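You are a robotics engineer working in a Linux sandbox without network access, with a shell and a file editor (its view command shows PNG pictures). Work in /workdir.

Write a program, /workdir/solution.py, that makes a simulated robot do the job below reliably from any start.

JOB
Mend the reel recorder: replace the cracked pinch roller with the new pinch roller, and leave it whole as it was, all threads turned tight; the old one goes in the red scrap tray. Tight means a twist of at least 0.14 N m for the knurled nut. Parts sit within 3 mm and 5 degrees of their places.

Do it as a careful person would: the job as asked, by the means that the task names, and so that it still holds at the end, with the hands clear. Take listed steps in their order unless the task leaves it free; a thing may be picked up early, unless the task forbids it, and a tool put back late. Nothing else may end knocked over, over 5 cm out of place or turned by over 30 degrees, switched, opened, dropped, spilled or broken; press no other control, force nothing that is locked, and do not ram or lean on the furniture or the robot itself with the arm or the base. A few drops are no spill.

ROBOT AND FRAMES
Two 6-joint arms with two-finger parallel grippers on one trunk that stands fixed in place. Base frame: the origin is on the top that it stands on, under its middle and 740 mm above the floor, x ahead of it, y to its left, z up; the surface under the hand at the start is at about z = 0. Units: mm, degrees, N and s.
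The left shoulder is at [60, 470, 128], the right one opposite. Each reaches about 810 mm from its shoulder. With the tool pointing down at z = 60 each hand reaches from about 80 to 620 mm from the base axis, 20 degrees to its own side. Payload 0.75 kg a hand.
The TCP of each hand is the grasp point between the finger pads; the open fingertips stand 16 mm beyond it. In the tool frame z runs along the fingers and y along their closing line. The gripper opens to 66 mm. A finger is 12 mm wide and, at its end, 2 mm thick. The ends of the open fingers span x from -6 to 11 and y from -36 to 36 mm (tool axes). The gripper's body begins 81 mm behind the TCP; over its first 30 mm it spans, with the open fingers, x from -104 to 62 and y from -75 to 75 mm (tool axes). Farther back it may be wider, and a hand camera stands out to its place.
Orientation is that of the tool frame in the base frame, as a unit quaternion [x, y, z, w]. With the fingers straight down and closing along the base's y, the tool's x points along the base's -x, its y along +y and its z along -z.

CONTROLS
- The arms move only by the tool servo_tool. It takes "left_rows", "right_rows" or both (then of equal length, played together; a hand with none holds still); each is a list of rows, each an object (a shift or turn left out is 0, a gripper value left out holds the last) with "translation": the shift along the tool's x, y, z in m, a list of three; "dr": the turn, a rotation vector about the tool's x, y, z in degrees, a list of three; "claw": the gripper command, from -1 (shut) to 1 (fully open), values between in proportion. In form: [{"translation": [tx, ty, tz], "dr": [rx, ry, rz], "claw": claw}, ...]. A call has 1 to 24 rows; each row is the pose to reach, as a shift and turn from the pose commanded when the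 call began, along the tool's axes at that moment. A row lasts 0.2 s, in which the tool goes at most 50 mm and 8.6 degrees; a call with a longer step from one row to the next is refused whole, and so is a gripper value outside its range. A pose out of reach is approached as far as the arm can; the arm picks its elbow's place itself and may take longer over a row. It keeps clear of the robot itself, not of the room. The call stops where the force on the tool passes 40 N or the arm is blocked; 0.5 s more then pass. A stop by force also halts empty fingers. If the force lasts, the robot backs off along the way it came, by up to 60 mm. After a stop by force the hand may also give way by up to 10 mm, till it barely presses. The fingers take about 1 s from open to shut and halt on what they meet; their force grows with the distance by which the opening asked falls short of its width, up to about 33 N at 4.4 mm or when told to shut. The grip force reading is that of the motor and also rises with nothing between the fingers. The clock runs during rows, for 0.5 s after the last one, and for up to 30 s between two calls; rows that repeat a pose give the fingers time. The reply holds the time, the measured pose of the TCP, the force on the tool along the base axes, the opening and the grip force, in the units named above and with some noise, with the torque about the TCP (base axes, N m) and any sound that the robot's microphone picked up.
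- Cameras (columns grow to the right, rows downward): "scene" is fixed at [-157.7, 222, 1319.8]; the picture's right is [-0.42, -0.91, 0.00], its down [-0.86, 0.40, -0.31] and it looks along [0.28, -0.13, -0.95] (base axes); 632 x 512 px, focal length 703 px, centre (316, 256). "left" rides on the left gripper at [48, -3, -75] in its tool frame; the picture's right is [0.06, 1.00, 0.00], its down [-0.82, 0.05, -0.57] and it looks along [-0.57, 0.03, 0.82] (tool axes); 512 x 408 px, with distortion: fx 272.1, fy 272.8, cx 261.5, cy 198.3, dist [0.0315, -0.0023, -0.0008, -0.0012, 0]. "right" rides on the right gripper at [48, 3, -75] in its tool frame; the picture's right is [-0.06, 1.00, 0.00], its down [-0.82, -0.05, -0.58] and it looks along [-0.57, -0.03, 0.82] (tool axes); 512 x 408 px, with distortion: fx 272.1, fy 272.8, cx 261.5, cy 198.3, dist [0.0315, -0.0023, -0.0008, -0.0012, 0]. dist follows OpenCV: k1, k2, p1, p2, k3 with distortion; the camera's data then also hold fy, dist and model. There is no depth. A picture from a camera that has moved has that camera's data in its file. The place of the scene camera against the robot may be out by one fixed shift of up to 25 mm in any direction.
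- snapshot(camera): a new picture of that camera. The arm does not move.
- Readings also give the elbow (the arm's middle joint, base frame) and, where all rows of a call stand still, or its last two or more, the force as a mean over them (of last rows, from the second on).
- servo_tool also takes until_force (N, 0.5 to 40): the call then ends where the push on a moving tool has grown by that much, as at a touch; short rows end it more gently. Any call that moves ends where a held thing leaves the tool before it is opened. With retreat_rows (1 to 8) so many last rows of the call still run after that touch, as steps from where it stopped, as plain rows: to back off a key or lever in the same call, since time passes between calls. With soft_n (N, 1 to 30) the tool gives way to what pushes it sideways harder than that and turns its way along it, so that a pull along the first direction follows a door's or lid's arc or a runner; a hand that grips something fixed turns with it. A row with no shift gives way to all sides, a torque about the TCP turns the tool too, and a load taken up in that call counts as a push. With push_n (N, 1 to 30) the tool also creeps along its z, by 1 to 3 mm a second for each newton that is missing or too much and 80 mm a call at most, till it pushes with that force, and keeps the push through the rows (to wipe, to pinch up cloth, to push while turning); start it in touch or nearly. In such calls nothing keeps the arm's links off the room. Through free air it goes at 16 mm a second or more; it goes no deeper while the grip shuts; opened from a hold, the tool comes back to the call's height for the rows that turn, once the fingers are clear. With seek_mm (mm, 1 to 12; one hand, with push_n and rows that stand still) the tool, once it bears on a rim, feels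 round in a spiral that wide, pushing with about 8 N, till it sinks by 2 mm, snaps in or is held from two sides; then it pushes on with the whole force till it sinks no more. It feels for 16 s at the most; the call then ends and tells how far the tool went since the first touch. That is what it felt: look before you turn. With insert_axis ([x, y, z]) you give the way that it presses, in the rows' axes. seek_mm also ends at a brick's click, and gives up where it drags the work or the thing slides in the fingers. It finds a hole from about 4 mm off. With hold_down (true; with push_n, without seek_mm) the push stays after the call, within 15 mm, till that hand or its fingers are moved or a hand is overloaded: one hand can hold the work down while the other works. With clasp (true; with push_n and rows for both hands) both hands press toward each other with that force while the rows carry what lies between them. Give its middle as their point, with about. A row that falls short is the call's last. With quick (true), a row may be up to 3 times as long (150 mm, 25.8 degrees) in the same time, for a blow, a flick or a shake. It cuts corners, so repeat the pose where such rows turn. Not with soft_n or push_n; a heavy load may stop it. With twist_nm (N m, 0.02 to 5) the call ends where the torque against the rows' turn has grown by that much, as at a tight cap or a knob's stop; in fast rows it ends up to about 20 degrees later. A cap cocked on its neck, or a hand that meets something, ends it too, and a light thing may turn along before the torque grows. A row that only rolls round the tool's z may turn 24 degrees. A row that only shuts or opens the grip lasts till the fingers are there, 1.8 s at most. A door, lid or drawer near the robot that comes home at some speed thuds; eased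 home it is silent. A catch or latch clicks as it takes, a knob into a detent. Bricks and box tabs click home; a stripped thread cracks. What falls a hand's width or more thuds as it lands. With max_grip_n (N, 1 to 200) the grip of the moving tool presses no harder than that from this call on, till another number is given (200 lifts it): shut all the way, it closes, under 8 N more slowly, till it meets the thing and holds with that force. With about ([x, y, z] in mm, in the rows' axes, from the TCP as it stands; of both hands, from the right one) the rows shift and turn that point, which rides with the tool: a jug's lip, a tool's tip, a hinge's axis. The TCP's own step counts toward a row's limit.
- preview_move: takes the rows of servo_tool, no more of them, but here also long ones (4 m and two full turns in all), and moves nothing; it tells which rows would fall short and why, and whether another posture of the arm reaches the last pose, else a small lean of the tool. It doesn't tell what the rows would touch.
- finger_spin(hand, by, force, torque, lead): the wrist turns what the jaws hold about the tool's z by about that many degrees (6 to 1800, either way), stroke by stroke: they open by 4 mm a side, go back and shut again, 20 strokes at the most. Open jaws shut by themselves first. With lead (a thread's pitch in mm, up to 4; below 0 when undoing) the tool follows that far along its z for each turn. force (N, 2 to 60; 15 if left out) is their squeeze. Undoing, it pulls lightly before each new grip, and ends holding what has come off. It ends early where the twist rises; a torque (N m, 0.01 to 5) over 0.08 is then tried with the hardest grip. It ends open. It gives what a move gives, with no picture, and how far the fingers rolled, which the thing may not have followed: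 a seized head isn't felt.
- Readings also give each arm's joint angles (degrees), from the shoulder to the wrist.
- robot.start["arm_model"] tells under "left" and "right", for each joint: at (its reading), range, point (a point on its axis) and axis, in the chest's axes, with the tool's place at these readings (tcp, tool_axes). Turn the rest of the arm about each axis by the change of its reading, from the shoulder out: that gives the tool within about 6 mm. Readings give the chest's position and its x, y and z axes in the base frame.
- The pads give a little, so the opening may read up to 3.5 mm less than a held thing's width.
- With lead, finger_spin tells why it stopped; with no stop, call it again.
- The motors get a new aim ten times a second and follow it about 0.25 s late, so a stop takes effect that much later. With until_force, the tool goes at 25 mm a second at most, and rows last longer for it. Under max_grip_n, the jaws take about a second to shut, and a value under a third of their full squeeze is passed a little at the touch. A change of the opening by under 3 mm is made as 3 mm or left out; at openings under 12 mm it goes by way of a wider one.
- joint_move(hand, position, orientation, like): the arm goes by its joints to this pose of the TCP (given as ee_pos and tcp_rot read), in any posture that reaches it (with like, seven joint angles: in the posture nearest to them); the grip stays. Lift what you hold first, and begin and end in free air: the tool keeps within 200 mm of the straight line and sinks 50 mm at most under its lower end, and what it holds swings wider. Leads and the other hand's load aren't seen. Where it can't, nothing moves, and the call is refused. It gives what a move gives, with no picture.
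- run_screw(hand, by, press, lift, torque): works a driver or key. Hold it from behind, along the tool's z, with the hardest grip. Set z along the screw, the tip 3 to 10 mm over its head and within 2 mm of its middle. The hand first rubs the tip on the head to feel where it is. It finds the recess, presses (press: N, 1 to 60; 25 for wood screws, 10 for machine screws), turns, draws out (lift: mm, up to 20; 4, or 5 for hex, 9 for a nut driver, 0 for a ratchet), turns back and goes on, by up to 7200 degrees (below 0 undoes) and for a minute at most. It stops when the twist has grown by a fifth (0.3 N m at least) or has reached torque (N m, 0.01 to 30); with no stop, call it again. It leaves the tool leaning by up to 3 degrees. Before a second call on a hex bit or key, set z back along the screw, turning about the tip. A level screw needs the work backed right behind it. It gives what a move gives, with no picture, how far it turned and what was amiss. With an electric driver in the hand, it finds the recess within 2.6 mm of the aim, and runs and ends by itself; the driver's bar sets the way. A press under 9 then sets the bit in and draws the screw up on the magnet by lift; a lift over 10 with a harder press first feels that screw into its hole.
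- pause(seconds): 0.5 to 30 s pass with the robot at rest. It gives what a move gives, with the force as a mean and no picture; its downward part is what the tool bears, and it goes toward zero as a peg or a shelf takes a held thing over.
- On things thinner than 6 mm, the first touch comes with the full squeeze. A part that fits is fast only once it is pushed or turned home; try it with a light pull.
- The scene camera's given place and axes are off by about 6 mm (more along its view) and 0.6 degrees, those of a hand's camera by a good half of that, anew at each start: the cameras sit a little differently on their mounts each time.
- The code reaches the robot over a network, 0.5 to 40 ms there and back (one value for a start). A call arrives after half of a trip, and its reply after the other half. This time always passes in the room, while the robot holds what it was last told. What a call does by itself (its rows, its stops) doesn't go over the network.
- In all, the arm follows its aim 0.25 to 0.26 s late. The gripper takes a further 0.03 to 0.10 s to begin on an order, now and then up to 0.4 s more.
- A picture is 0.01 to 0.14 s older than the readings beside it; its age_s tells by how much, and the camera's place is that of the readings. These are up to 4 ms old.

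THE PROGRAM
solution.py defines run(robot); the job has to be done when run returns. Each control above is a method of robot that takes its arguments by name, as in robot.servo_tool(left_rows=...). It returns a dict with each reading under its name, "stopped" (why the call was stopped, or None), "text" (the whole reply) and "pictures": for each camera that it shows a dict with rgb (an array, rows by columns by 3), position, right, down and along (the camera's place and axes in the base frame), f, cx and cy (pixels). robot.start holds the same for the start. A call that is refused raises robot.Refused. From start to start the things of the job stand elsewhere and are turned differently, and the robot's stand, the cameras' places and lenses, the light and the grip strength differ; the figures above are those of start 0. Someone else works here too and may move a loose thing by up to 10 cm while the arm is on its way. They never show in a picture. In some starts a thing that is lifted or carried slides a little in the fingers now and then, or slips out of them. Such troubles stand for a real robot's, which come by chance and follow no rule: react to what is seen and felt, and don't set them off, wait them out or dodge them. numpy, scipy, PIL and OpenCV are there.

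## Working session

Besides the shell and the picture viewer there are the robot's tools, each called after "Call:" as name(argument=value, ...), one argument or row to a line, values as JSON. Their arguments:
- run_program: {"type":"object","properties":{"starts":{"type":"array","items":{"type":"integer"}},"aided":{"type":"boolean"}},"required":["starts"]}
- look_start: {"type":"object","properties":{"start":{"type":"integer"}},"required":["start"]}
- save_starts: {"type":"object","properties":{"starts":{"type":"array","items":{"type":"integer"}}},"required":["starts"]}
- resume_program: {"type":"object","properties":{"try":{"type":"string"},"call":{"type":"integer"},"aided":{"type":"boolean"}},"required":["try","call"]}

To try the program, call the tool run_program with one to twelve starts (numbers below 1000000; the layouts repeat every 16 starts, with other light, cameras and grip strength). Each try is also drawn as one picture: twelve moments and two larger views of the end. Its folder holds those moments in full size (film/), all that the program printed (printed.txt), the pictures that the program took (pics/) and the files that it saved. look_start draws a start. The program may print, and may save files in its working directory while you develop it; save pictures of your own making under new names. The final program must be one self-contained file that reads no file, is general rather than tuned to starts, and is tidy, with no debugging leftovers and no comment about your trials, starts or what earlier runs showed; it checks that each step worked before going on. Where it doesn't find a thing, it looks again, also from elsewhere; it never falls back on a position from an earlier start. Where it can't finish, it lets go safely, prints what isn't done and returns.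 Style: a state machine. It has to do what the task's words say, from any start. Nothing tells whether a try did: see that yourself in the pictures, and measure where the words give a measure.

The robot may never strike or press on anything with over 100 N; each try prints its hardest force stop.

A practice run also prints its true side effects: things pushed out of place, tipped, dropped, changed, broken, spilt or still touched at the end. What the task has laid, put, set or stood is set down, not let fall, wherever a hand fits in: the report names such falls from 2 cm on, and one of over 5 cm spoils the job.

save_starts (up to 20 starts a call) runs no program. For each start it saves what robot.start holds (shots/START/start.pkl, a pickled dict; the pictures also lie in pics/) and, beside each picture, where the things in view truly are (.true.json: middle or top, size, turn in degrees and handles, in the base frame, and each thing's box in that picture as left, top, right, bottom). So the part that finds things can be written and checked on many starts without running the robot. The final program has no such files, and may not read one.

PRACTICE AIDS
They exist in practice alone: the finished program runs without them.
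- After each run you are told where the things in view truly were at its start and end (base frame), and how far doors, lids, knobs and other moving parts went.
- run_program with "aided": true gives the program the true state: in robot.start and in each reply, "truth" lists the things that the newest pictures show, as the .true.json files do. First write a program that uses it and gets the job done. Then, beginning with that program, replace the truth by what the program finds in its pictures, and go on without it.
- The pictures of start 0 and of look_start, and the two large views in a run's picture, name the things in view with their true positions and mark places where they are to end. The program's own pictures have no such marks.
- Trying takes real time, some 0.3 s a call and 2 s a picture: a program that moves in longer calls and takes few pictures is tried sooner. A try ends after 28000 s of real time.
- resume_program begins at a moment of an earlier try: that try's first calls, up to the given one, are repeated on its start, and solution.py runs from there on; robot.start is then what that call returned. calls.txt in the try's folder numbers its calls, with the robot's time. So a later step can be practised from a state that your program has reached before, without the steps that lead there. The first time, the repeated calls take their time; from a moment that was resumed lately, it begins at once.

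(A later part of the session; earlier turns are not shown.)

View /workdir/v/a.png

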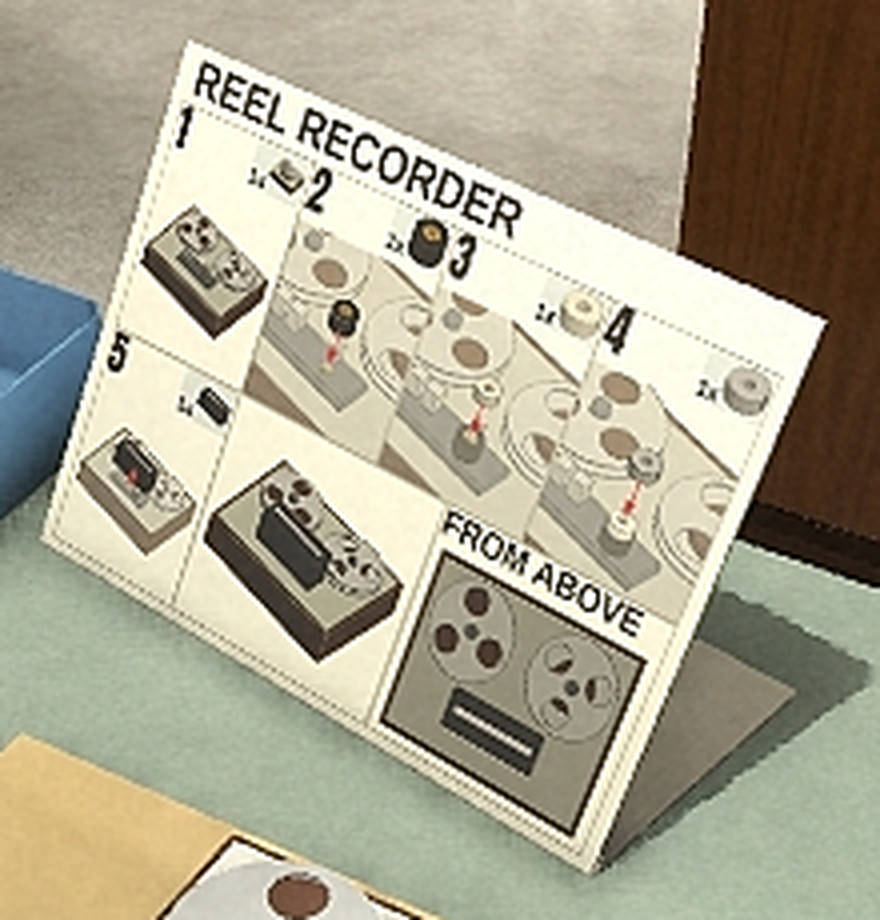

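```bash
cd /workdir && python3 -c "
import json,pickle
for s in range(16):
    t=json.load(open(f'shots/{s}/pics/000_scene.true.json'))
    d=pickle.load(open(f'shots/{s}/start.pkl','rb'))
    print(s, d['pictures']['scene']['position'], d['pictures']['scene']['f'], d['left_ee_pos'], d['right_ee_pos'],d['chest position'])
    for x in t['things']:
        if 'centre' in x: print('    ',x['name'],x['centre'],x.get('size'),x.get('yaw'),x.get('foot_top_z'))
" > v/layouts.txt;  grep -v '^   ' v/layouts.txt; grep -E 'reel rec' v/layouts.txt;  grep -E 'new pinch' v/layouts.txt | cut -c1-70; grep -E 'scrap' v/layouts.txt| cut -c1-70; grep leaf v/layouts.txt | cut -c1-80; grep cover v/layouts.txt; cut -d'[' -f1 v/layouts.txt | grep '^   '| sort | uniq -c; cat shots/1/pics/000_scene.true.json
```

```text
0 [-157.7  222.  1319.8] 703.4 [331.5, 125.3, 263.6] [273.3, -97.1, 305.3] [-0.1, -0.1, 128.0]
1 [-315.7 -373.5  846.6] 549.9 [396.0, 470.7, 260.1] [367.7, -418.6, 265.6] [-0.1, 0.0, 128.0]
2 [-204.8  -12.  1322.6] 703.4 [283.1, 65.1, 295.0] [342.1, -241.5, 264.8] [0.1, 0.0, 128.0]
3 [ -71.5 -179.9 1294.9] 703.4 [325.9, 138.7, 263.8] [314.7, -163.0, 264.1] [-0.0, -0.0, 128.1]
4 [-486.8 -761.5  804.8] 703.4 [279.6, 78.1, 287.4] [342.1, -241.4, 265.0] [-0.0, -0.1, 128.0]
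5 [-91.  -91.6 988.9] 674.9 [286.2, 50.6, 263.8] [403.6, -342.1, 265.1] [-0.1, -0.1, 128.2]
6 [  17.8  -23.5 1033.6] 580.5 [285.6, 52.7, 263.0] [308.4, -283.2, 311.2] [0.1, 0.0, 128.0]
7 [ 24.5 359.2 985.7] 605.4 [302.2, 185.5, 265.6] [339.5, -100.5, 263.4] [-0.0, 0.1, 128.1]
8 [-101.3  248.6 1285.6] 703.4 [280.1, 76.9, 292.2] [316.0, -160.1, 264.3] [-0.1, 0.0, 128.1]
9 [-195.1 -199.1 1277.6] 703.4 [312.3, 167.5, 264.5] [277.8, -84.7, 300.9] [0.0, 0.1, 127.8]
10 [  94.6 -127.8  972.5] 566.9 [327.0, 137.0, 264.5] [321.1, -150.2, 264.3] [-0.1, -0.0, 128.0]
11 [101.6 113.4 970.9] 594.5 [339.5, 102.1, 263.5] [292.9, -198.9, 264.8] [-0.1, -0.1, 127.9]
12 [-7.000e-01  6.690e+01  9.667e+02] 536.5 [323.8, 265.8, 301.2] [288.4, -34.0, 263.5] [-0.1, 0.0, 128.1]
13 [  72.7    4.2 1006.5] 515.4 [300.8, 188.0, 264.4] [337.1, -107.9, 263.1] [0.1, 0.2, 127.9]
14 [  37.1  216.1 1053.8] 518.8 [300.2, 469.9, 323.7] [313.7, -276.9, 327.3] [-0.1, -0.3, 127.9]
15 [-62.   97.8 936.3] 510.9 [342.1, 93.0, 263.5] [337.3, -248.0, 265.0] [0.0, -0.1, 127.9]
     reel recorder [207.0, 6.0, 58.0] [256.0, 196.0, 92.0] -98.0 [12.0, 104.0]
     reel recorder [204.0, -60.0, 58.0] [256.0, 196.0, 92.0] -90.0 [12.0, 104.0]
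     reel recorder [210.0, -28.0, 58.0] [256.0, 196.0, 92.0] -91.0 [12.0, 104.0]
     reel recorder [259.0, -4.0, 58.0] [256.0, 196.0, 92.0] -79.0 [12.0, 104.0]
     reel recorder [252.0, -26.0, 58.0] [256.0, 196.0, 92.0] -88.0 [12.0, 104.0]
     reel recorder [231.0, -46.0, 58.0] [256.0, 196.0, 92.0] -82.0 [12.0, 104.0]
     reel recorder [206.0, -46.0, 58.0] [256.0, 196.0, 92.0] -97.0 [12.0, 104.0]
     reel recorder [229.0, 40.0, 58.0] [256.0, 196.0, 92.0] -80.0 [12.0, 104.0]
     reel recorder [246.0, -3.0, 58.0] [256.0, 196.0, 92.0] -77.0 [12.0, 104.0]
     reel recorder [195.0, 11.0, 58.0] [256.0, 196.0, 92.0] -94.0 [12.0, 104.0]
     reel recorder [255.0, 1.0, 58.0] [256.0, 196.0, 92.0] -92.0 [12.0, 104.0]
     reel recorder [293.0, -26.0, 58.0] [256.0, 196.0, 92.0] -96.0 [12.0, 104.0]
     reel recorder [251.0, 72.0, 58.0] [256.0, 196.0, 92.0] -76.0 [12.0, 104.0]
     reel recorder [200.0, 33.0, 58.0] [256.0, 196.0, 92.0] -92.0 [12.0, 104.0]
     reel recorder [261.0, -68.0, 58.0] [256.0, 196.0, 92.0] -80.0 [12.0, 104.0]
     reel recorder [216.0, -19.0, 58.0] [256.0, 196.0, 92.0] -92.0 [12.0, 104.0]
     new pinch roller [177.0, 202.0, 19.0] [24.0, 24.0, 13.0] -98.0 [1
     new pinch roller [148.0, 130.0, 19.0] [24.0, 24.0, 13.0] -90.0 [1
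     new pinch roller [157.0, 163.0, 19.0] [24.0, 24.0, 13.0] -91.0 [1
     new pinch roller [168.0, 172.0, 19.0] [24.0, 24.0, 13.0] -79.0 [1
     new pinch roller [189.0, 162.0, 19.0] [24.0, 24.0, 13.0] -88.0 [1
     new pinch roller [147.0, 134.0, 19.0] [24.0, 24.0, 13.0] -82.0 [1
     new pinch roller [171.0, 149.0, 19.0] [24.0, 24.0, 13.0] -96.0 [1
     new pinch roller [139.0, 217.0, 19.0] [24.0, 24.0, 13.0] -80.0 [1
     new pinch roller [147.0, 168.0, 19.0] [24.0, 24.0, 13.0] -77.0 [1
     new pinch roller [151.0, 204.0, 19.0] [24.0, 24.0, 13.0] -94.0 [1
     new pinch roller [203.0, 193.0, 19.0] [24.0, 24.0, 13.0] -92.0 [1
     new pinch roller [257.0, 169.0, 19.0] [24.0, 24.0, 13.0] -96.0 [1
     new pinch roller [149.0, 242.0, 19.0] [24.0, 24.0, 13.0] -76.0 [1
     new pinch roller [150.0, 225.0, 19.0] [24.0, 24.0, 13.0] -92.0 [1
     new pinch roller [171.0, 109.0, 19.0] [24.0, 24.0, 13.0] -80.0 [1
     new pinch roller [165.0, 173.0, 19.0] [24.0, 24.0, 13.0] -92.0 [1
     red scrap tray [135.0, -206.0, 22.0] [100.0, 80.0, 20.0] -98.0 [1
     red scrap tray [161.0, -280.0, 22.0] [100.0, 80.0, 20.0] -90.0 [1
     red scrap tray [164.0, -247.0, 22.0] [100.0, 80.0, 20.0] -91.0 [1
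     red scrap tray [259.0, -228.0, 22.0] [100.0, 80.0, 20.0] -79.0 [1
     red scrap tray [218.0, -248.0, 22.0] [100.0, 80.0, 20.0] -88.0 [1
     red scrap tray [221.0, -269.0, 22.0] [100.0, 80.0, 20.0] -82.0 [1
     red scrap tray [140.0, -260.0, 22.0] [100.0, 80.0, 20.0] -96.0 [1
     red scrap tray [226.0, -184.0, 22.0] [100.0, 80.0, 20.0] -80.0 [1
     red scrap tray [256.0, -227.0, 22.0] [100.0, 80.0, 20.0] -77.0 [1
     red scrap tray [138.0, -206.0, 22.0] [100.0, 80.0, 20.0] -94.0 [1
     red scrap tray [206.0, -217.0, 22.0] [100.0, 80.0, 20.0] -92.0 [1
     red scrap tray [226.0, -240.0, 22.0] [100.0, 80.0, 20.0] -96.0 [1
     red scrap tray [265.0, -152.0, 22.0] [100.0, 80.0, 20.0] -76.0 [1
     red scrap tray [150.0, -186.0, 22.0] [100.0, 80.0, 20.0] -92.0 [1
     red scrap tray [259.0, -292.0, 22.0] [100.0, 80.0, 20.0] -80.0 [1
     red scrap tray [167.0, -238.0, 22.0] [100.0, 80.0, 20.0] -92.0 [1
     recorder leaflet [553.0, 101.0, 133.0] [420.0, 193.0, 265.0] -90.0 [0.0, 26
     recorder leaflet [552.0, 113.0, 133.0] [420.0, 193.0, 265.0] -101.0 [0.0, 2
     recorder leaflet [495.0, 108.0, 133.0] [420.0, 193.0, 265.0] -91.0 [0.0, 26
     recorder leaflet [576.0, -60.0, 133.0] [420.0, 193.0, 265.0] -91.0 [0.0, 26
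     recorder leaflet [534.0, 170.0, 133.0] [420.0, 193.0, 265.0] -87.0 [0.0, 26
     recorder leaflet [585.0, 61.0, 133.0] [420.0, 193.0, 265.0] -85.0 [0.0, 265
     recorder leaflet [598.0, 48.0, 133.0] [420.0, 193.0, 265.0] -90.0 [0.0, 265
     recorder leaflet [553.0, 179.0, 133.0] [420.0, 193.0, 265.0] -93.0 [0.0, 26
     recorder leaflet [590.0, -16.0, 133.0] [420.0, 193.0, 265.0] -95.0 [0.0, 26
     recorder leaflet [563.0, 18.0, 133.0] [420.0, 193.0, 265.0] -91.0 [0.0, 265
     recorder leaflet [587.0, -63.0, 133.0] [420.0, 193.0, 265.0] -95.0 [0.0, 26
     recorder leaflet [588.0, 28.0, 133.0] [420.0, 193.0, 265.0] -89.0 [0.0, 265
     recorder leaflet [584.0, 44.0, 133.0] [420.0, 193.0, 265.0] -89.0 [0.0, 265
     recorder leaflet [582.0, -34.0, 133.0] [420.0, 193.0, 265.0] -83.0 [0.0, 26
     recorder leaflet [517.0, -11.0, 133.0] [420.0, 193.0, 265.0] -99.0 [0.0, 26
     head cover [165.0, 12.0, 90.0] [117.0, 45.0, 47.0] -98.0 [66.0, 113.0]
     head cover [161.0, -60.0, 90.0] [117.0, 45.0, 47.0] -90.0 [66.0, 113.0]
     head cover [167.0, -27.0, 90.0] [117.0, 45.0, 47.0] -91.0 [66.0, 113.0]
     head cover [217.0, -12.0, 90.0] [117.0, 45.0, 47.0] -79.0 [66.0, 113.0]
     head cover [209.0, -28.0, 90.0] [117.0, 45.0, 47.0] -88.0 [66.0, 113.0]
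     head cover [189.0, -52.0, 90.0] [117.0, 45.0, 47.0] -82.0 [66.0, 113.0]
     head cover [164.0, -42.0, 90.0] [117.0, 45.0, 47.0] -97.0 [66.0, 113.0]
     head cover [186.0, 33.0, 90.0] [117.0, 45.0, 47.0] -80.0 [66.0, 113.0]
     head cover [204.0, -13.0, 90.0] [117.0, 45.0, 47.0] -77.0 [66.0, 113.0]
     head cover [152.0, 14.0, 90.0] [117.0, 45.0, 47.0] -94.0 [66.0, 113.0]
     head cover [212.0, 3.0, 90.0] [117.0, 45.0, 47.0] -92.0 [66.0, 113.0]
     head cover [250.0, -22.0, 90.0] [117.0, 45.0, 47.0] -96.0 [66.0, 113.0]
     head cover [209.0, 61.0, 90.0] [117.0, 45.0, 47.0] -76.0 [66.0, 113.0]
     head cover [157.0, 34.0, 90.0] [117.0, 45.0, 47.0] -92.0 [66.0, 113.0]
     head cover [219.0, -76.0, 90.0] [117.0, 45.0, 47.0] -80.0 [66.0, 113.0]
     head cover [173.0, -18.0, 90.0] [117.0, 45.0, 47.0] -92.0 [66.0, 113.0]
     16      head cover 
     16      new pinch roller 
      6      orange t-shirt 
     15      recorder leaflet 
     15      recorder project board 
     16      red scrap tray 
     16      reel recorder 
      6      wash tub 
{"time_s": 0.0, "things": [{"name": "reel recorder", "centre": [204.0, -60.0, 58.0], "size": [256.0, 196.0, 92.0], "yaw": -90.0, "tilt": 0, "foot_top_z": [12.0, 104.0], "box": [217, 244, 395, 391]}, {"name": "new pinch roller", "centre": [148.0, 130.0, 19.0], "size": [24.0, 24.0, 13.0], "yaw": -90.0, "tilt": 0, "foot_top_z": [12.0, 25.0], "box": [200, 290, 214, 305]}, {"name": "head cover", "centre": [161.0, -60.0, 90.0], "size": [117.0, 45.0, 47.0], "yaw": -90.0, "tilt": 0, "foot_top_z": [66.0, 113.0], "box": [258, 281, 330, 342]}, {"name": "red scrap tray", "top": [161.0, -280.0, 16.0], "size": [92.0, 72.0], "yaw": -90.0}, {"name": "orange t-shirt", "centre": [470.0, 494.0, 39.0], "corners": [[570.0, 466.0, 10.0], [534.0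, 595.0, 12.0], [385.0, 532.0, 14.0], [402.0, 385.0, 8.0]], "top_z": 131.0, "own_corners": [[465.0, 413.0, 6.0], [447.0, 489.0, 5.0], [568.0, 510.0, 5.0], [397.0, 433.0, 7.0]], "lies_open": 0.17, "neck": [523.0, 586.0, 6.0], "box": [136, 103, 207, 174]}, {"name": "wash tub", "centre": [480.0, 485.0, 43.0], "size": [230.0, 300.0, 85.0], "yaw": -90.0, "tilt": 0, "foot_top_z": [0.0, 85.0], "box": [95, 88, 246, 203]}, {"name": "red scrap tray", "centre": [161.0, -280.0, 22.0], "size": [100.0, 80.0, 20.0], "yaw": -90.0, "tilt": 0, "foot_top_z": [12.0, 32.0], "box": [371, 358, 444, 424]}, {"name": "recorder leaflet", "centre": [552.0, 113.0, 133.0], "size": [420.0, 193.0, 265.0], "yaw": -101.0, "tilt": 0, "foot_top_z": [0.0, 265.0], "box": [230, 45, 427, 254]}]}
```

```bash
mkdir -p /workdir/dev && cd /workdir/dev && cat > lib0.py <<'EOF'
import numpy as np, cv2, pickle, time
from scipy.spatial.transform import Rotation as Rot

def down(yaw):
    """tool pointing down; yaw = direction (deg) in which tool -x points"""
    return Rot.from_euler('z', yaw, degrees=True).as_matrix() @ np.diag([-1., 1., -1.])

class Arm:
    def __init__(s, W, side):
        s.W, s.side = W, side
        s.claw = 1.0
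    @property
    def p(s): return np.array(s.W.last[s.side + '_ee_pos'], float)
    @property
    def R(s): return Rot.from_quat(s.W.last[s.side + '_tcp_rot']).as_matrix()
    def rows(s, rows, **kw):
        return s.W.call('servo_tool', **{s.side + '_rows': rows}, **kw)
    def shift(s, d, rv=(0, 0, 0), step=30., claw=None, hold=0, **kw):
        """d, rv in base frame"""
        R = s.R
        t = R.T @ np.array(d, float); r = R.T @ np.array(rv, float)
        n = int(max(1, np.ceil(np.linalg.norm(t) / step), np.ceil(np.linalg.norm(r) / 8.)))
        n = min(n, 24 - hold)
        rows = []
        for i in list(range(1, n + 1)) + [n] * hold:
            row = {'translation': list(t * i / n / 1000), 'dr': list(r * i / n)}
            if claw is not None: row['claw'] = claw
            rows.append(row)
        return s.rows(rows, **kw)
    def goto(s, p, R=None, it=1, **kw):
        for _ in range(it):
            rv = np.zeros(3) if R is None else Rot.from_matrix(R @ s.R.T).as_rotvec(degrees=True)
            r = s.shift(np.array(p) - s.p, rv, **kw)
        return r
    def say(s, tag=''):
        L = s.W.last; k = s.side + '_'
        e = Rot.from_matrix(s.R @ np.diag([-1., 1., -1.])).as_euler('ZYX', degrees=True)
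        print(tag, s.side, 't', L['time_s'], 'p', s.p, 'ypr', e.round(1), 'F', L[k + 'wrist_force'], 'T', L[k + 'wrist_torque'], 'open', L[k + 'opening'], L[k + 'grip_force'], 'stop', L['stopped'])

class World:
    def __init__(s, robot):
        s.robot = robot; s.last = dict(robot.start); s.n = 0; s.log = []
        s.L = Arm(s, 'left'); s.Rt = Arm(s, 'right')
    def call(s, name, **kw):
        r = getattr(s.robot, name)(**kw)
        s.n += 1
        s.last.update(r)
        s.log.append((name, kw, r))
        return r
    def snap(s, cam, tag=None):
        r = s.call('snapshot', camera=cam)
        if tag:
            pickle.dump(dict(s.last), open(f'{tag}.pkl', 'wb'))
            cv2.imwrite(f'{tag}.png', r['pictures'][cam]['rgb'][..., ::-1])
        return r['pictures'][cam]

def truth(r, name):
    for t in r['truth']['things'] if isinstance(r['truth'], dict) else r['truth']:
        if t['name'] == name and 'centre' in t: return t
EOF
cat > e1.py <<'EOF'
def run(robot):
    W = World(robot); L, Rt = W.L, W.Rt
    print(robot.start['truth'])
    c = truth(robot.start, 'head cover'); yaw = c['yaw']; c = np.array(c['centre'])
    r = Rt.goto([250, -300, 280], down(45)); Rt.say(); print(r['text']); print(list(r), list(r['pictures']))
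    L.goto([c[0], c[1], 260], down(yaw)); L.say()
    L.goto([c[0], c[1], 260], down(yaw)); L.say()
    r = W.call('snapshot', camera='left'); print(r['text']); print(list(r), r.get('truth'))
    W.snap('left', 'a0')
    L.goto([c[0], c[1], 190], down(yaw), it=2); L.say(); W.snap('left', 'a1')
    L.goto([c[0], c[1], 145], down(yaw), it=2); L.say(); W.snap('left', 'a2')
    L.goto([c[0], c[1], 108], down(yaw), it=1, until_force=10); L.say(); W.snap('left', 'a3')
    W.snap('scene', 's0')
EOF
cat lib0.py e1.py > ../solution.py
```

```text
(no output)
```

Call:
run_program(
  starts=[0],
  aided=true,
)

```text
start 0: the program ran to its end; ended at 12 s after 14 calls; force stops 0; side effects: none; picture: runs/003_start0/film.png
truly, at the start (base frame, mm): reel recorder middle [207.0, 6.0, 58.0], turned -98.0 degrees; new pinch roller middle [177.0, 202.0, 19.0], turned -98.0 degrees; head cover middle [165.0, 12.0, 90.0], turned -98.0 degrees; red scrap tray top [135.0, -206.0, 16.0], turned -98.0 degrees; recorder leaflet middle [553.0, 101.0, 133.0], turned -90.0 degrees; recorder project board middle [225.0, 4.0, 6.0], turned -98.0 degrees; red scrap tray middle [135.0, -206.0, 22.0], turned -98.0 degrees
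truly, at the end (base frame, mm): reel recorder middle [207.0, 6.0, 58.0], turned -98.0 degrees; new pinch roller middle [177.0, 202.0, 19.0], turned -98.0 degrees; head cover middle [165.0, 12.0, 90.0], turned -98.0 degrees; red scrap tray top [135.0, -206.0, 16.0], turned -98.0 degrees; recorder project board middle [225.0, 4.0, 6.0], turned -98.0 degrees; red scrap tray middle [135.0, -206.0, 22.0], turned -98.0 degrees; recorder leaflet middle [553.0, 101.0, 133.0], turned -90.0 degrees
1, -298.4, 279.1]
right_tcp_rot: [-0.382, 0.924, 0.0, -0.002]
right_wrist_force: [6.6, 7.2, 5.7]
right_wrist_torque: [-0.25, 0.2, -0.03]
right_opening: 65.9
right_grip_force: 0.1
right_joint angles: [42.3, -18.8, 0.0, 99.7, 0.1, 99.4, -2.6]
right_elbow: [30.1, -497.1, 430.9]
right joints allow a turn about the tool's z of: [170.0, -170.0]
chest position: [-0.1, -0.1, 128.0]
chest axes: [[1.0, 0.0, 0.0], [0.0, 1.0, 0.0], [0.0, 0.0, 1.0]]
['stopped', 'text', 'time_s', 'left_ee_pos', 'left_tcp_rot', 'left_wrist_force', 'left_wrist_torque', 'left_opening', 'left_grip_force', 'left_joint angles', 'left_elbow', 'right_ee_pos', 'right_tcp_rot', 'right_wrist_force', 'right_wrist_torque', 'right_opening', 'right_grip_force', 'right_joint angles', 'right_elbow', "right joints allow a turn about the tool's z of", 'chest position', 'chest axes', 'truth', 'pictures'] []
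 left t 5.1 p [165.2  13.4 263. ] ypr [-97.4  -0.1   0.4] F [-4.9, 18.7, -11.8] T [-0.33, -0.07, 0.0] open 65.9 0.1 stop None
 left t 5.8 p [164.6  11.3 262.4] ypr [-98.   -0.5   0.4] F [2.3, -4.7, 6.5] T [0.33, 0.0, 0.07] open 65.9 0.1 stop None
taken
['stopped', 'text', 'taken', 'truth', 'pictures'] [{'name': 'reel recorder', 'centre': [207.0, 6.0, 58.0], 'size': [256.0, 196.0, 92.0], 'yaw': -98.0, 'tilt': 0, 'foot_top_z': [12.0, 104.0]}, {'name': 'new pinch roller', 'centre': [177.0, 202.0, 19.0], 'size': [24.0, 24.0, 13.0], 'yaw': -98.0, 'tilt': 0, 'foot_top_z': [12.0, 25.0]}, {'name': 'head cover', 'centre': [165.0, 12.0, 90.0], 'size': [117.0, 45.0, 47.0], 'yaw': -98.0, 'tilt': 0, 'foot_top_z': [66.0, 113.0]}, {'name': 'red scrap tray', 'top': [135.0, -206.0, 16.0], 'size': [92.0, 72.0], 'yaw': -98.0}, {'name': 'recorder project board', 'centre': [225.0, 4.0, 6.0], 'size': [600.0, 250.0, 12.0], 'yaw': -98.0, 'tilt': 0, 'foot_top_z': [0.0, 12.0]}, {'name': 'red scrap tray', 'centre': [135.0, -206.0, 22.0], 'size': [100.0, 80.0, 20.0], 'yaw': -98.0, 'tilt': 0, 'foot_top_z': [12.0, 32.0]}, {'name': 'recorder leaflet', 'centre': [553.0, 101.0, 133.0], 'size': [420.0, 193.0, 265.0], 'yaw': -90.0, 'tilt': 0, 'foot_top_z': [0.0, 265.0]}]
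 left t 7.7 p [164.3  12.7 188.9] ypr [-98.2  -0.   -0.2] F [3.3, -17.7, 5.3] T [0.27, 0.12, -0.03] open 65.9 0.2 stop None
 left t 9.3 p [165.5  12.3 149.3] ypr [-98.   -0.9   0.1] F [-0.3, -3.5, 2.3] T [-0.23, -0.03, 0.02] open 65.9 0.0 stop None
 left t 11.5 p [165.9  13.5 114.2] ypr [-98.1  -0.4   0.3] F [0.4, 0.2, 3.3] T [0.21, -0.01, -0.01] open 65.9 0.1 stop None
```

```bash
cd /workdir && ls -R runs/003_start0 | head -60; cat runs/003_start0/calls.txt | cut -c1-200; cat > dev/mont.py <<'EOF'
import sys, cv2, numpy as np
def mont(ims, out, cols=2, scale=1.0):
    ims=[cv2.imread(i) if isinstance(i,str) else i for i in ims]
    ims=[cv2.resize(i,None,fx=scale,fy=scale,interpolation=cv2.INTER_CUBIC if scale>1 else cv2.INTER_AREA) if scale!=1 else i for i in ims]
    h=max(i.shape[0] for i in ims); w=max(i.shape[1] for i in ims)
    rows=(len(ims)+cols-1)//cols
    M=np.zeros((h*rows,w*cols,3),np.uint8)
    for k,i in enumerate(ims):
        M[(k//cols)*h:(k//cols)*h+i.shape[0],(k%cols)*w:(k%cols)*w+i.shape[1]]=i
    cv2.imwrite(out,M)
if __name__=='__main__':
    mont(sys.argv[3:],'/workdir/v/a.png',int(sys.argv[1]),float(sys.argv[2]))
EOF
python3 dev/mont.py 2 1 $(find runs/003_start0 -name 'a?.png' | sort)
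```

```text
runs/003_start0:
a0.pkl
a0.png
a1.pkl
a1.png
a2.pkl
a2.png
a3.pkl
a3.png
calls.txt
film
film.png
pics
printed.txt
s0.pkl
s0.png
solution.py

runs/003_start0/film:
00_0s.png
01_0s.png
02_5s.png
03_5s.png
04_5s.png
05_12s.png
06_12s.png
07_12s.png
08_12s.png
09_12s.png
10_12s.png
11_12s.png

runs/003_start0/pics:
000_left.json
000_left.png
000_right.json
000_right.png
000_scene.json
000_scene.png
005_left.json
005_left.png
006_left.json
006_left.png
009_left.json
009_left.png
012_left.json
012_left.png
015_left.json
015_left.png
016_scene.json
016_scene.png
1 1.9 s servo_tool
2 5.1 s servo_tool
3 5.8 s servo_tool
4 5.8 s snapshot
5 5.8 s snapshot
6 7.0 s servo_tool
7 7.7 s servo_tool
8 7.7 s snapshot
9 8.6 s servo_tool
10 9.3 s servo_tool
11 9.4 s snapshot
12 11.5 s servo_tool
13 11.5 s snapshot
14 11.6 s snapshot
```

View /workdir/v/a.png

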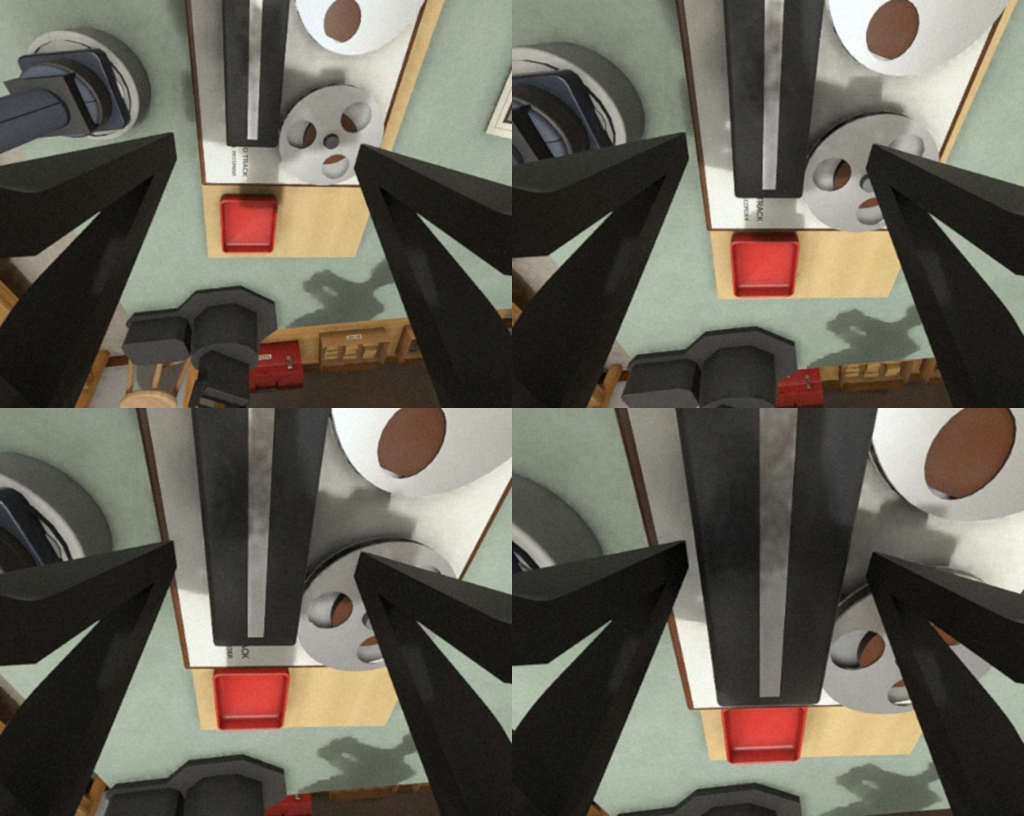

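```bash
cd /workdir/dev && cat > e2.py <<'EOF'
def run(robot):
    W = World(robot); L, Rt = W.L, W.Rt
    c = truth(robot.start, 'head cover'); yaw = c['yaw']; c = np.array(c['centre'])
    r = Rt.goto([250, -300, 280], down(45)); Rt.say()
    L.goto([c[0], c[1], 260], down(yaw)); L.say()
    L.goto([c[0], c[1], 145], down(yaw), it=2); L.say()
    L.goto([c[0], c[1], 103], down(yaw), it=2, until_force=15); L.say(); W.snap('left', 'b0')
    r = L.shift([0,0,0], claw=-1); L.say(); W.snap('left', 'b1')
    for i in range(6):
        r = L.shift([0,0,5], hold=1); L.say('up'); 
        if 'sound' in r['text']: print(r['text'])
    W.snap('left', 'b2')
    L.shift([0,0,60]); L.say(); W.snap('left', 'b3'); W.snap('scene', 's0')
    Rz = Rot.from_euler('z', yaw, degrees=True).as_matrix()
    q = c + Rz @ np.array([-215, 100, 0])
    L.goto([q[0], q[1], 190], down(yaw)); L.say()
    L.goto([q[0], q[1], 70], down(yaw)); L.say()
    L.shift([0,0,-35], until_force=8); L.say()
    L.shift([0,0,0], claw=1); L.say()
    L.shift([0,0,150]); L.say()
    W.snap('scene', 's1')
    q = c + Rz @ np.array([-30, 0, 0])
    for i, z in enumerate([220, 170, 135]):
        L.goto([q[0], q[1], z], down(yaw), it=2); L.say(); W.snap('left', f'c{i}')
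    q = c + Rz @ np.array([20, 0, 0])
    L.goto([q[0], q[1], 130], down(yaw), it=2); L.say(); W.snap('left', f'c3')
    q = c + Rz @ np.array([20, -25, 0])
    L.goto([q[0], q[1], 135], down(yaw+90), it=3); L.say(); W.snap('left', f'c4')
    q = c + Rz @ np.array([20, 30, 0])
    L.goto([q[0], q[1], 135], down(yaw-60), it=3); L.say(); W.snap('left', f'c5')
    print(W.last['truth'])
EOF
cat lib0.py e2.py > ../solution.py
```

```text
(no output)
```

Call:
run_program(
  starts=[0],
  aided=true,
)

```text
start 0: the program ran to its end; ended at 44 s after 45 calls; force stops 0; side effects: none; picture: runs/004_start0/film.png
truly, at the start (base frame, mm): reel recorder middle [207.0, 6.0, 58.0], turned -98.0 degrees; new pinch roller middle [177.0, 202.0, 19.0], turned -98.0 degrees; head cover middle [165.0, 12.0, 90.0], turned -98.0 degrees; red scrap tray top [135.0, -206.0, 16.0], turned -98.0 degrees; recorder leaflet middle [553.0, 101.0, 133.0], turned -90.0 degrees; recorder project board middle [225.0, 4.0, 6.0], turned -98.0 degrees; red scrap tray middle [135.0, -206.0, 22.0], turned -98.0 degrees
truly, at the end (base frame, mm): reel recorder middle [207.0, 6.0, 58.0], turned -98.0 degrees; new pinch roller middle [178.0, 202.0, 19.0], turned -98.0 degrees; dust washer middle [159.0, -11.0, 91.0], turned -98.0 degrees; knurled nut middle [159.0, -11.0, 101.0], turned -98.0 degrees; head cover middle [298.0, 214.0, 36.0], turned -99.0 degrees; cracked pinch roller middle [159.0, -11.0, 81.0], turned -98.0 degrees; red scrap tray top [135.0, -206.0, 16.0], turned -98.0 degrees; recorder project board middle [225.0, 4.0, 6.0], turned -98.0 degrees; red scrap tray middle [135.0, -206.0, 22.0], turned -98.0 degrees; recorder leaflet middle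 [553.0, 101.0, 133.0], turned -90.0 degrees
he tool changed by as much as was asked; the commanded pose now lies on the row's line, as far along as the tool got
 left t 24.9 p [295.1 211.9  52.7] ypr [-98.2  -1.3   1.1] F [-0.7, 1.5, -0.5] T [-0.1, -0.04, 0.02] open 65.9 0.0 stop None
 left t 26.4 p [296.4 212.7 192.4] ypr [-98.   -0.3   0. ] F [-0.4, -0.3, -6.5] T [-0.22, -0.16, 0.02] open 65.9 0.0 stop None
 left t 29.3 p [167.4  40.5 221. ] ypr [-98.2   0.4   0.2] F [-4.2, 14.8, -7.9] T [-0.31, -0.11, 0.03] open 65.9 0.1 stop None
 left t 31.0 p [169.7  41.7 164.8] ypr [-97.9   0.5  -0.2] F [1.9, -8.6, 4.0] T [0.34, 0.06, 0.01] open 65.9 0.1 stop None
 left t 32.4 p [169.   41.5 135.4] ypr [-97.9  -0.4  -0.1] F [-0.6, 0.3, 2.4] T [0.03, 0.02, -0.04] open 65.9 0.1 stop None
 left t 34.1 p [162.   -8.6 129.7] ypr [-98.3   0.1  -0.2] F [-2.6, 16.0, -5.3] T [-0.34, -0.07, -0.02] open 65.9 0.1 stop None
 left t 38.6 p [135.4  -3.9 134.7] ypr [-7.9 -0.1 -0.1] F [2.1, -17.4, 2.4] T [0.3, 0.07, 0.04] open 65.9 0.1 stop None
 left t 44.3 p [193.1 -12.7 134.6] ypr [-158.3    0.     0. ] F [-3.8, 17.3, -4.6] T [-0.29, -0.01, -0.03] open 65.9 0.1 stop None
[{'name': 'reel recorder', 'centre': [207.0, 6.0, 58.0], 'size': [256.0, 196.0, 92.0], 'yaw': -98.0, 'tilt': 0, 'foot_top_z': [12.0, 104.0]}, {'name': 'new pinch roller', 'centre': [178.0, 202.0, 19.0], 'size': [24.0, 24.0, 13.0], 'yaw': -98.0, 'tilt': 0, 'foot_top_z': [12.0, 25.0]}, {'name': 'dust washer', 'centre': [159.0, -11.0, 91.0], 'size': [21.0, 21.0, 8.0], 'yaw': -98.0, 'tilt': 0, 'foot_top_z': [87.0, 95.0]}, {'name': 'knurled nut', 'centre': [159.0, -11.0, 101.0], 'size': [25.0, 25.0, 11.0], 'yaw': -98.0, 'tilt': 0, 'foot_top_z': [96.0, 107.0]}, {'name': 'head cover', 'centre': [298.0, 214.0, 36.0], 'size': [117.0, 45.0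, 47.0], 'yaw': -99.0, 'tilt': 0, 'foot_top_z': [12.0, 59.0]}, {'name': 'cracked pinch roller', 'centre': [159.0, -11.0, 81.0], 'size': [24.0, 24.0, 13.0], 'yaw': -98.0, 'tilt': 0, 'foot_top_z': [74.0, 87.0]}, {'name': 'red scrap tray', 'top': [135.0, -206.0, 16.0], 'size': [92.0, 72.0], 'yaw': -98.0}, {'name': 'recorder project board', 'centre': [225.0, 4.0, 6.0], 'size': [600.0, 250.0, 12.0], 'yaw': -98.0, 'tilt': 0, 'foot_top_z': [0.0, 12.0]}, {'name': 'red scrap tray', 'centre': [135.0, -206.0, 22.0], 'size': [100.0, 80.0, 20.0], 'yaw': -98.0, 'tilt': 0, 'foot_top_z': [12.0, 32.0]}, {'name': 'recorder leaflet', 'centre': [553.0, 101.0, 133.0], 'size': [420.0, 193.0, 265.0], 'yaw': -90.0, 'tilt': 0, 'foot_top_z': [0.0, 265.0]}]
```

```bash
cd /workdir && head -14 runs/004_start0/printed.txt | cut -c1-420; python3 dev/mont.py 3 1 $(find runs/004_start0 -name 'c?.png' | sort)
```

```text
 right t 1.9 p [ 248.5 -298.1  279.1] ypr [44.7  0.4  0. ] F [6.6, 7.3, 5.6] T [-0.2, 0.18, -0.03] open 65.9 0.1 stop None
 left t 5.1 p [164.9  13.2 263. ] ypr [-97.3  -0.2   0.6] F [-4.8, 18.5, -11.6] T [-0.31, -0.11, 0.02] open 65.9 0.1 stop None
 left t 7.1 p [164.6  11.4 139.6] ypr [-98.6   0.5  -0.2] F [3.7, -15.2, 1.5] T [0.35, 0.01, -0.04] open 65.9 0.0 stop None
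 left t 10.0 p [164.6  11.1 109.3] ypr [-97.7  -1.1   0.2] F [1.6, -4.9, 3.9] T [0.27, 0.14, 0.04] open 65.9 0.0 stop None
 left t 11.6 p [162.9  11.4 109. ] ypr [-97.9  -1.1  -0. ] F [-2.6, -1.1, 4.2] T [-0.03, -0.22, 0.08] open 44.3 33.0 stop None
up left t 12.6 p [162.9  11.4 109. ] ypr [-97.9  -1.1  -0. ] F [-3.8, 8.6, -8.3] T [-0.66, -0.36, 0.06] open 44.3 33.2 stop None
up left t 13.5 p [163.   11.4 109.1] ypr [-97.7  -0.8  -0.1] F [-2.7, 7.2, -13.6] T [-0.75, -0.1, 0.08] open 44.3 33.1 stop None
up left t 14.4 p [163.2  11.7 113.2] ypr [-97.7  -0.4  -0.2] F [-1.8, 3.7, -8.5] T [-0.5, -0.02, 0.02] open 44.3 32.5 stop None
up left t 15.3 p [163.5  13.3 116.8] ypr [-97.9   0.3  -0.2] F [-2.2, 6.9, -5.7] T [-0.36, 0.0, 0.01] open 44.3 32.9 stop None
up left t 16.3 p [163.6  13.6 120.3] ypr [-97.9   0.5  -0.3] F [-0.7, 6.1, -6.6] T [-0.36, -0.02, 0.04] open 44.3 32.9 stop None
up left t 17.2 p [163.8  13.6 124.6] ypr [-97.7   0.7  -0.3] F [-0.7, 4.4, -7.2] T [-0.37, -0.04, 0.04] open 44.3 32.7 stop None
 left t 18.1 p [164.3  14.2 177.4] ypr [-97.5   1.2  -0.5] F [-0.6, 0.5, -7.1] T [-0.26, -0.01, -0.01] open 44.3 32.0 stop None
 left t 20.3 p [295.4 206.9 196.4] ypr [-98.   -1.2  -0.7] F [7.9, -9.3, 3.9] T [0.25, 0.22, 0.03] open 44.3 33.0 stop None
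 left t 21.8 p [296.2 210.5  82.8] ypr [-98.5  -1.7   1.4] F [0.4, -0.2, 4.6] T [0.19, 0.22, 0.0] open 44.3 32.7 stop None
```

View /workdir/v/a.png

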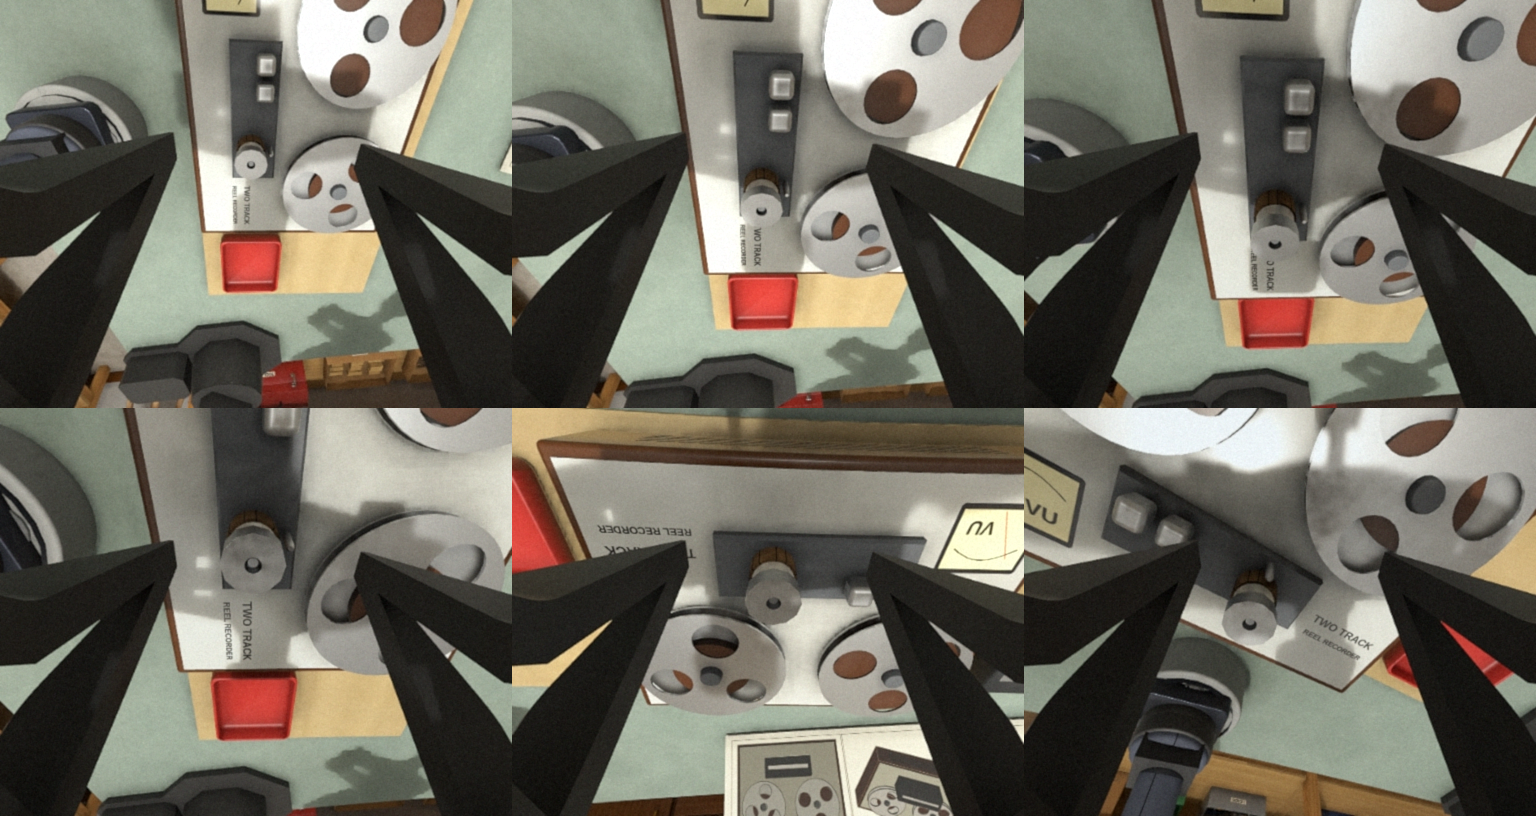

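```bash
cd /workdir && python3 -c "
import cv2,sys
sys.path.insert(0,'dev')
from mont import mont
d='runs/004_start0/'
a=cv2.imread(d+'c3.png')[70:210,185:325]; b=cv2.imread(d+'c4.png')[100:240,190:330]; c=cv2.imread(d+'c5.png')[120:260,170:310]
import numpy as np
g=lambda i:(255*(i/255.)**0.7).astype(np.uint8)
mont([g(a),g(b),g(c)],'v/a.png',3,3.6)
"; sed -n 15,18p runs/004_start0/printed.txt | cut -c1-500
```

```text
 left t 24.0 p [295.5 210.9  52.6] ypr [-98.1  -1.6   1.3] F [-2.7, 3.6, -2.3] T [-0.42, -0.18, 0.08] open 44.3 32.6 stop stopped in row 2 (left hand): the force on the tool changed by as much as was asked; the commanded pose now lies on the row's line, as far along as the tool got
 left t 24.9 p [295.1 211.9  52.7] ypr [-98.2  -1.3   1.1] F [-0.7, 1.5, -0.5] T [-0.1, -0.04, 0.02] open 65.9 0.0 stop None
 left t 26.4 p [296.4 212.7 192.4] ypr [-98.   -0.3   0. ] F [-0.4, -0.3, -6.5] T [-0.22, -0.16, 0.02] open 65.9 0.0 stop None
 left t 29.3 p [167.4  40.5 221. ] ypr [-98.2   0.4   0.2] F [-4.2, 14.8, -7.9] T [-0.31, -0.11, 0.03] open 65.9 0.1 stop None
```

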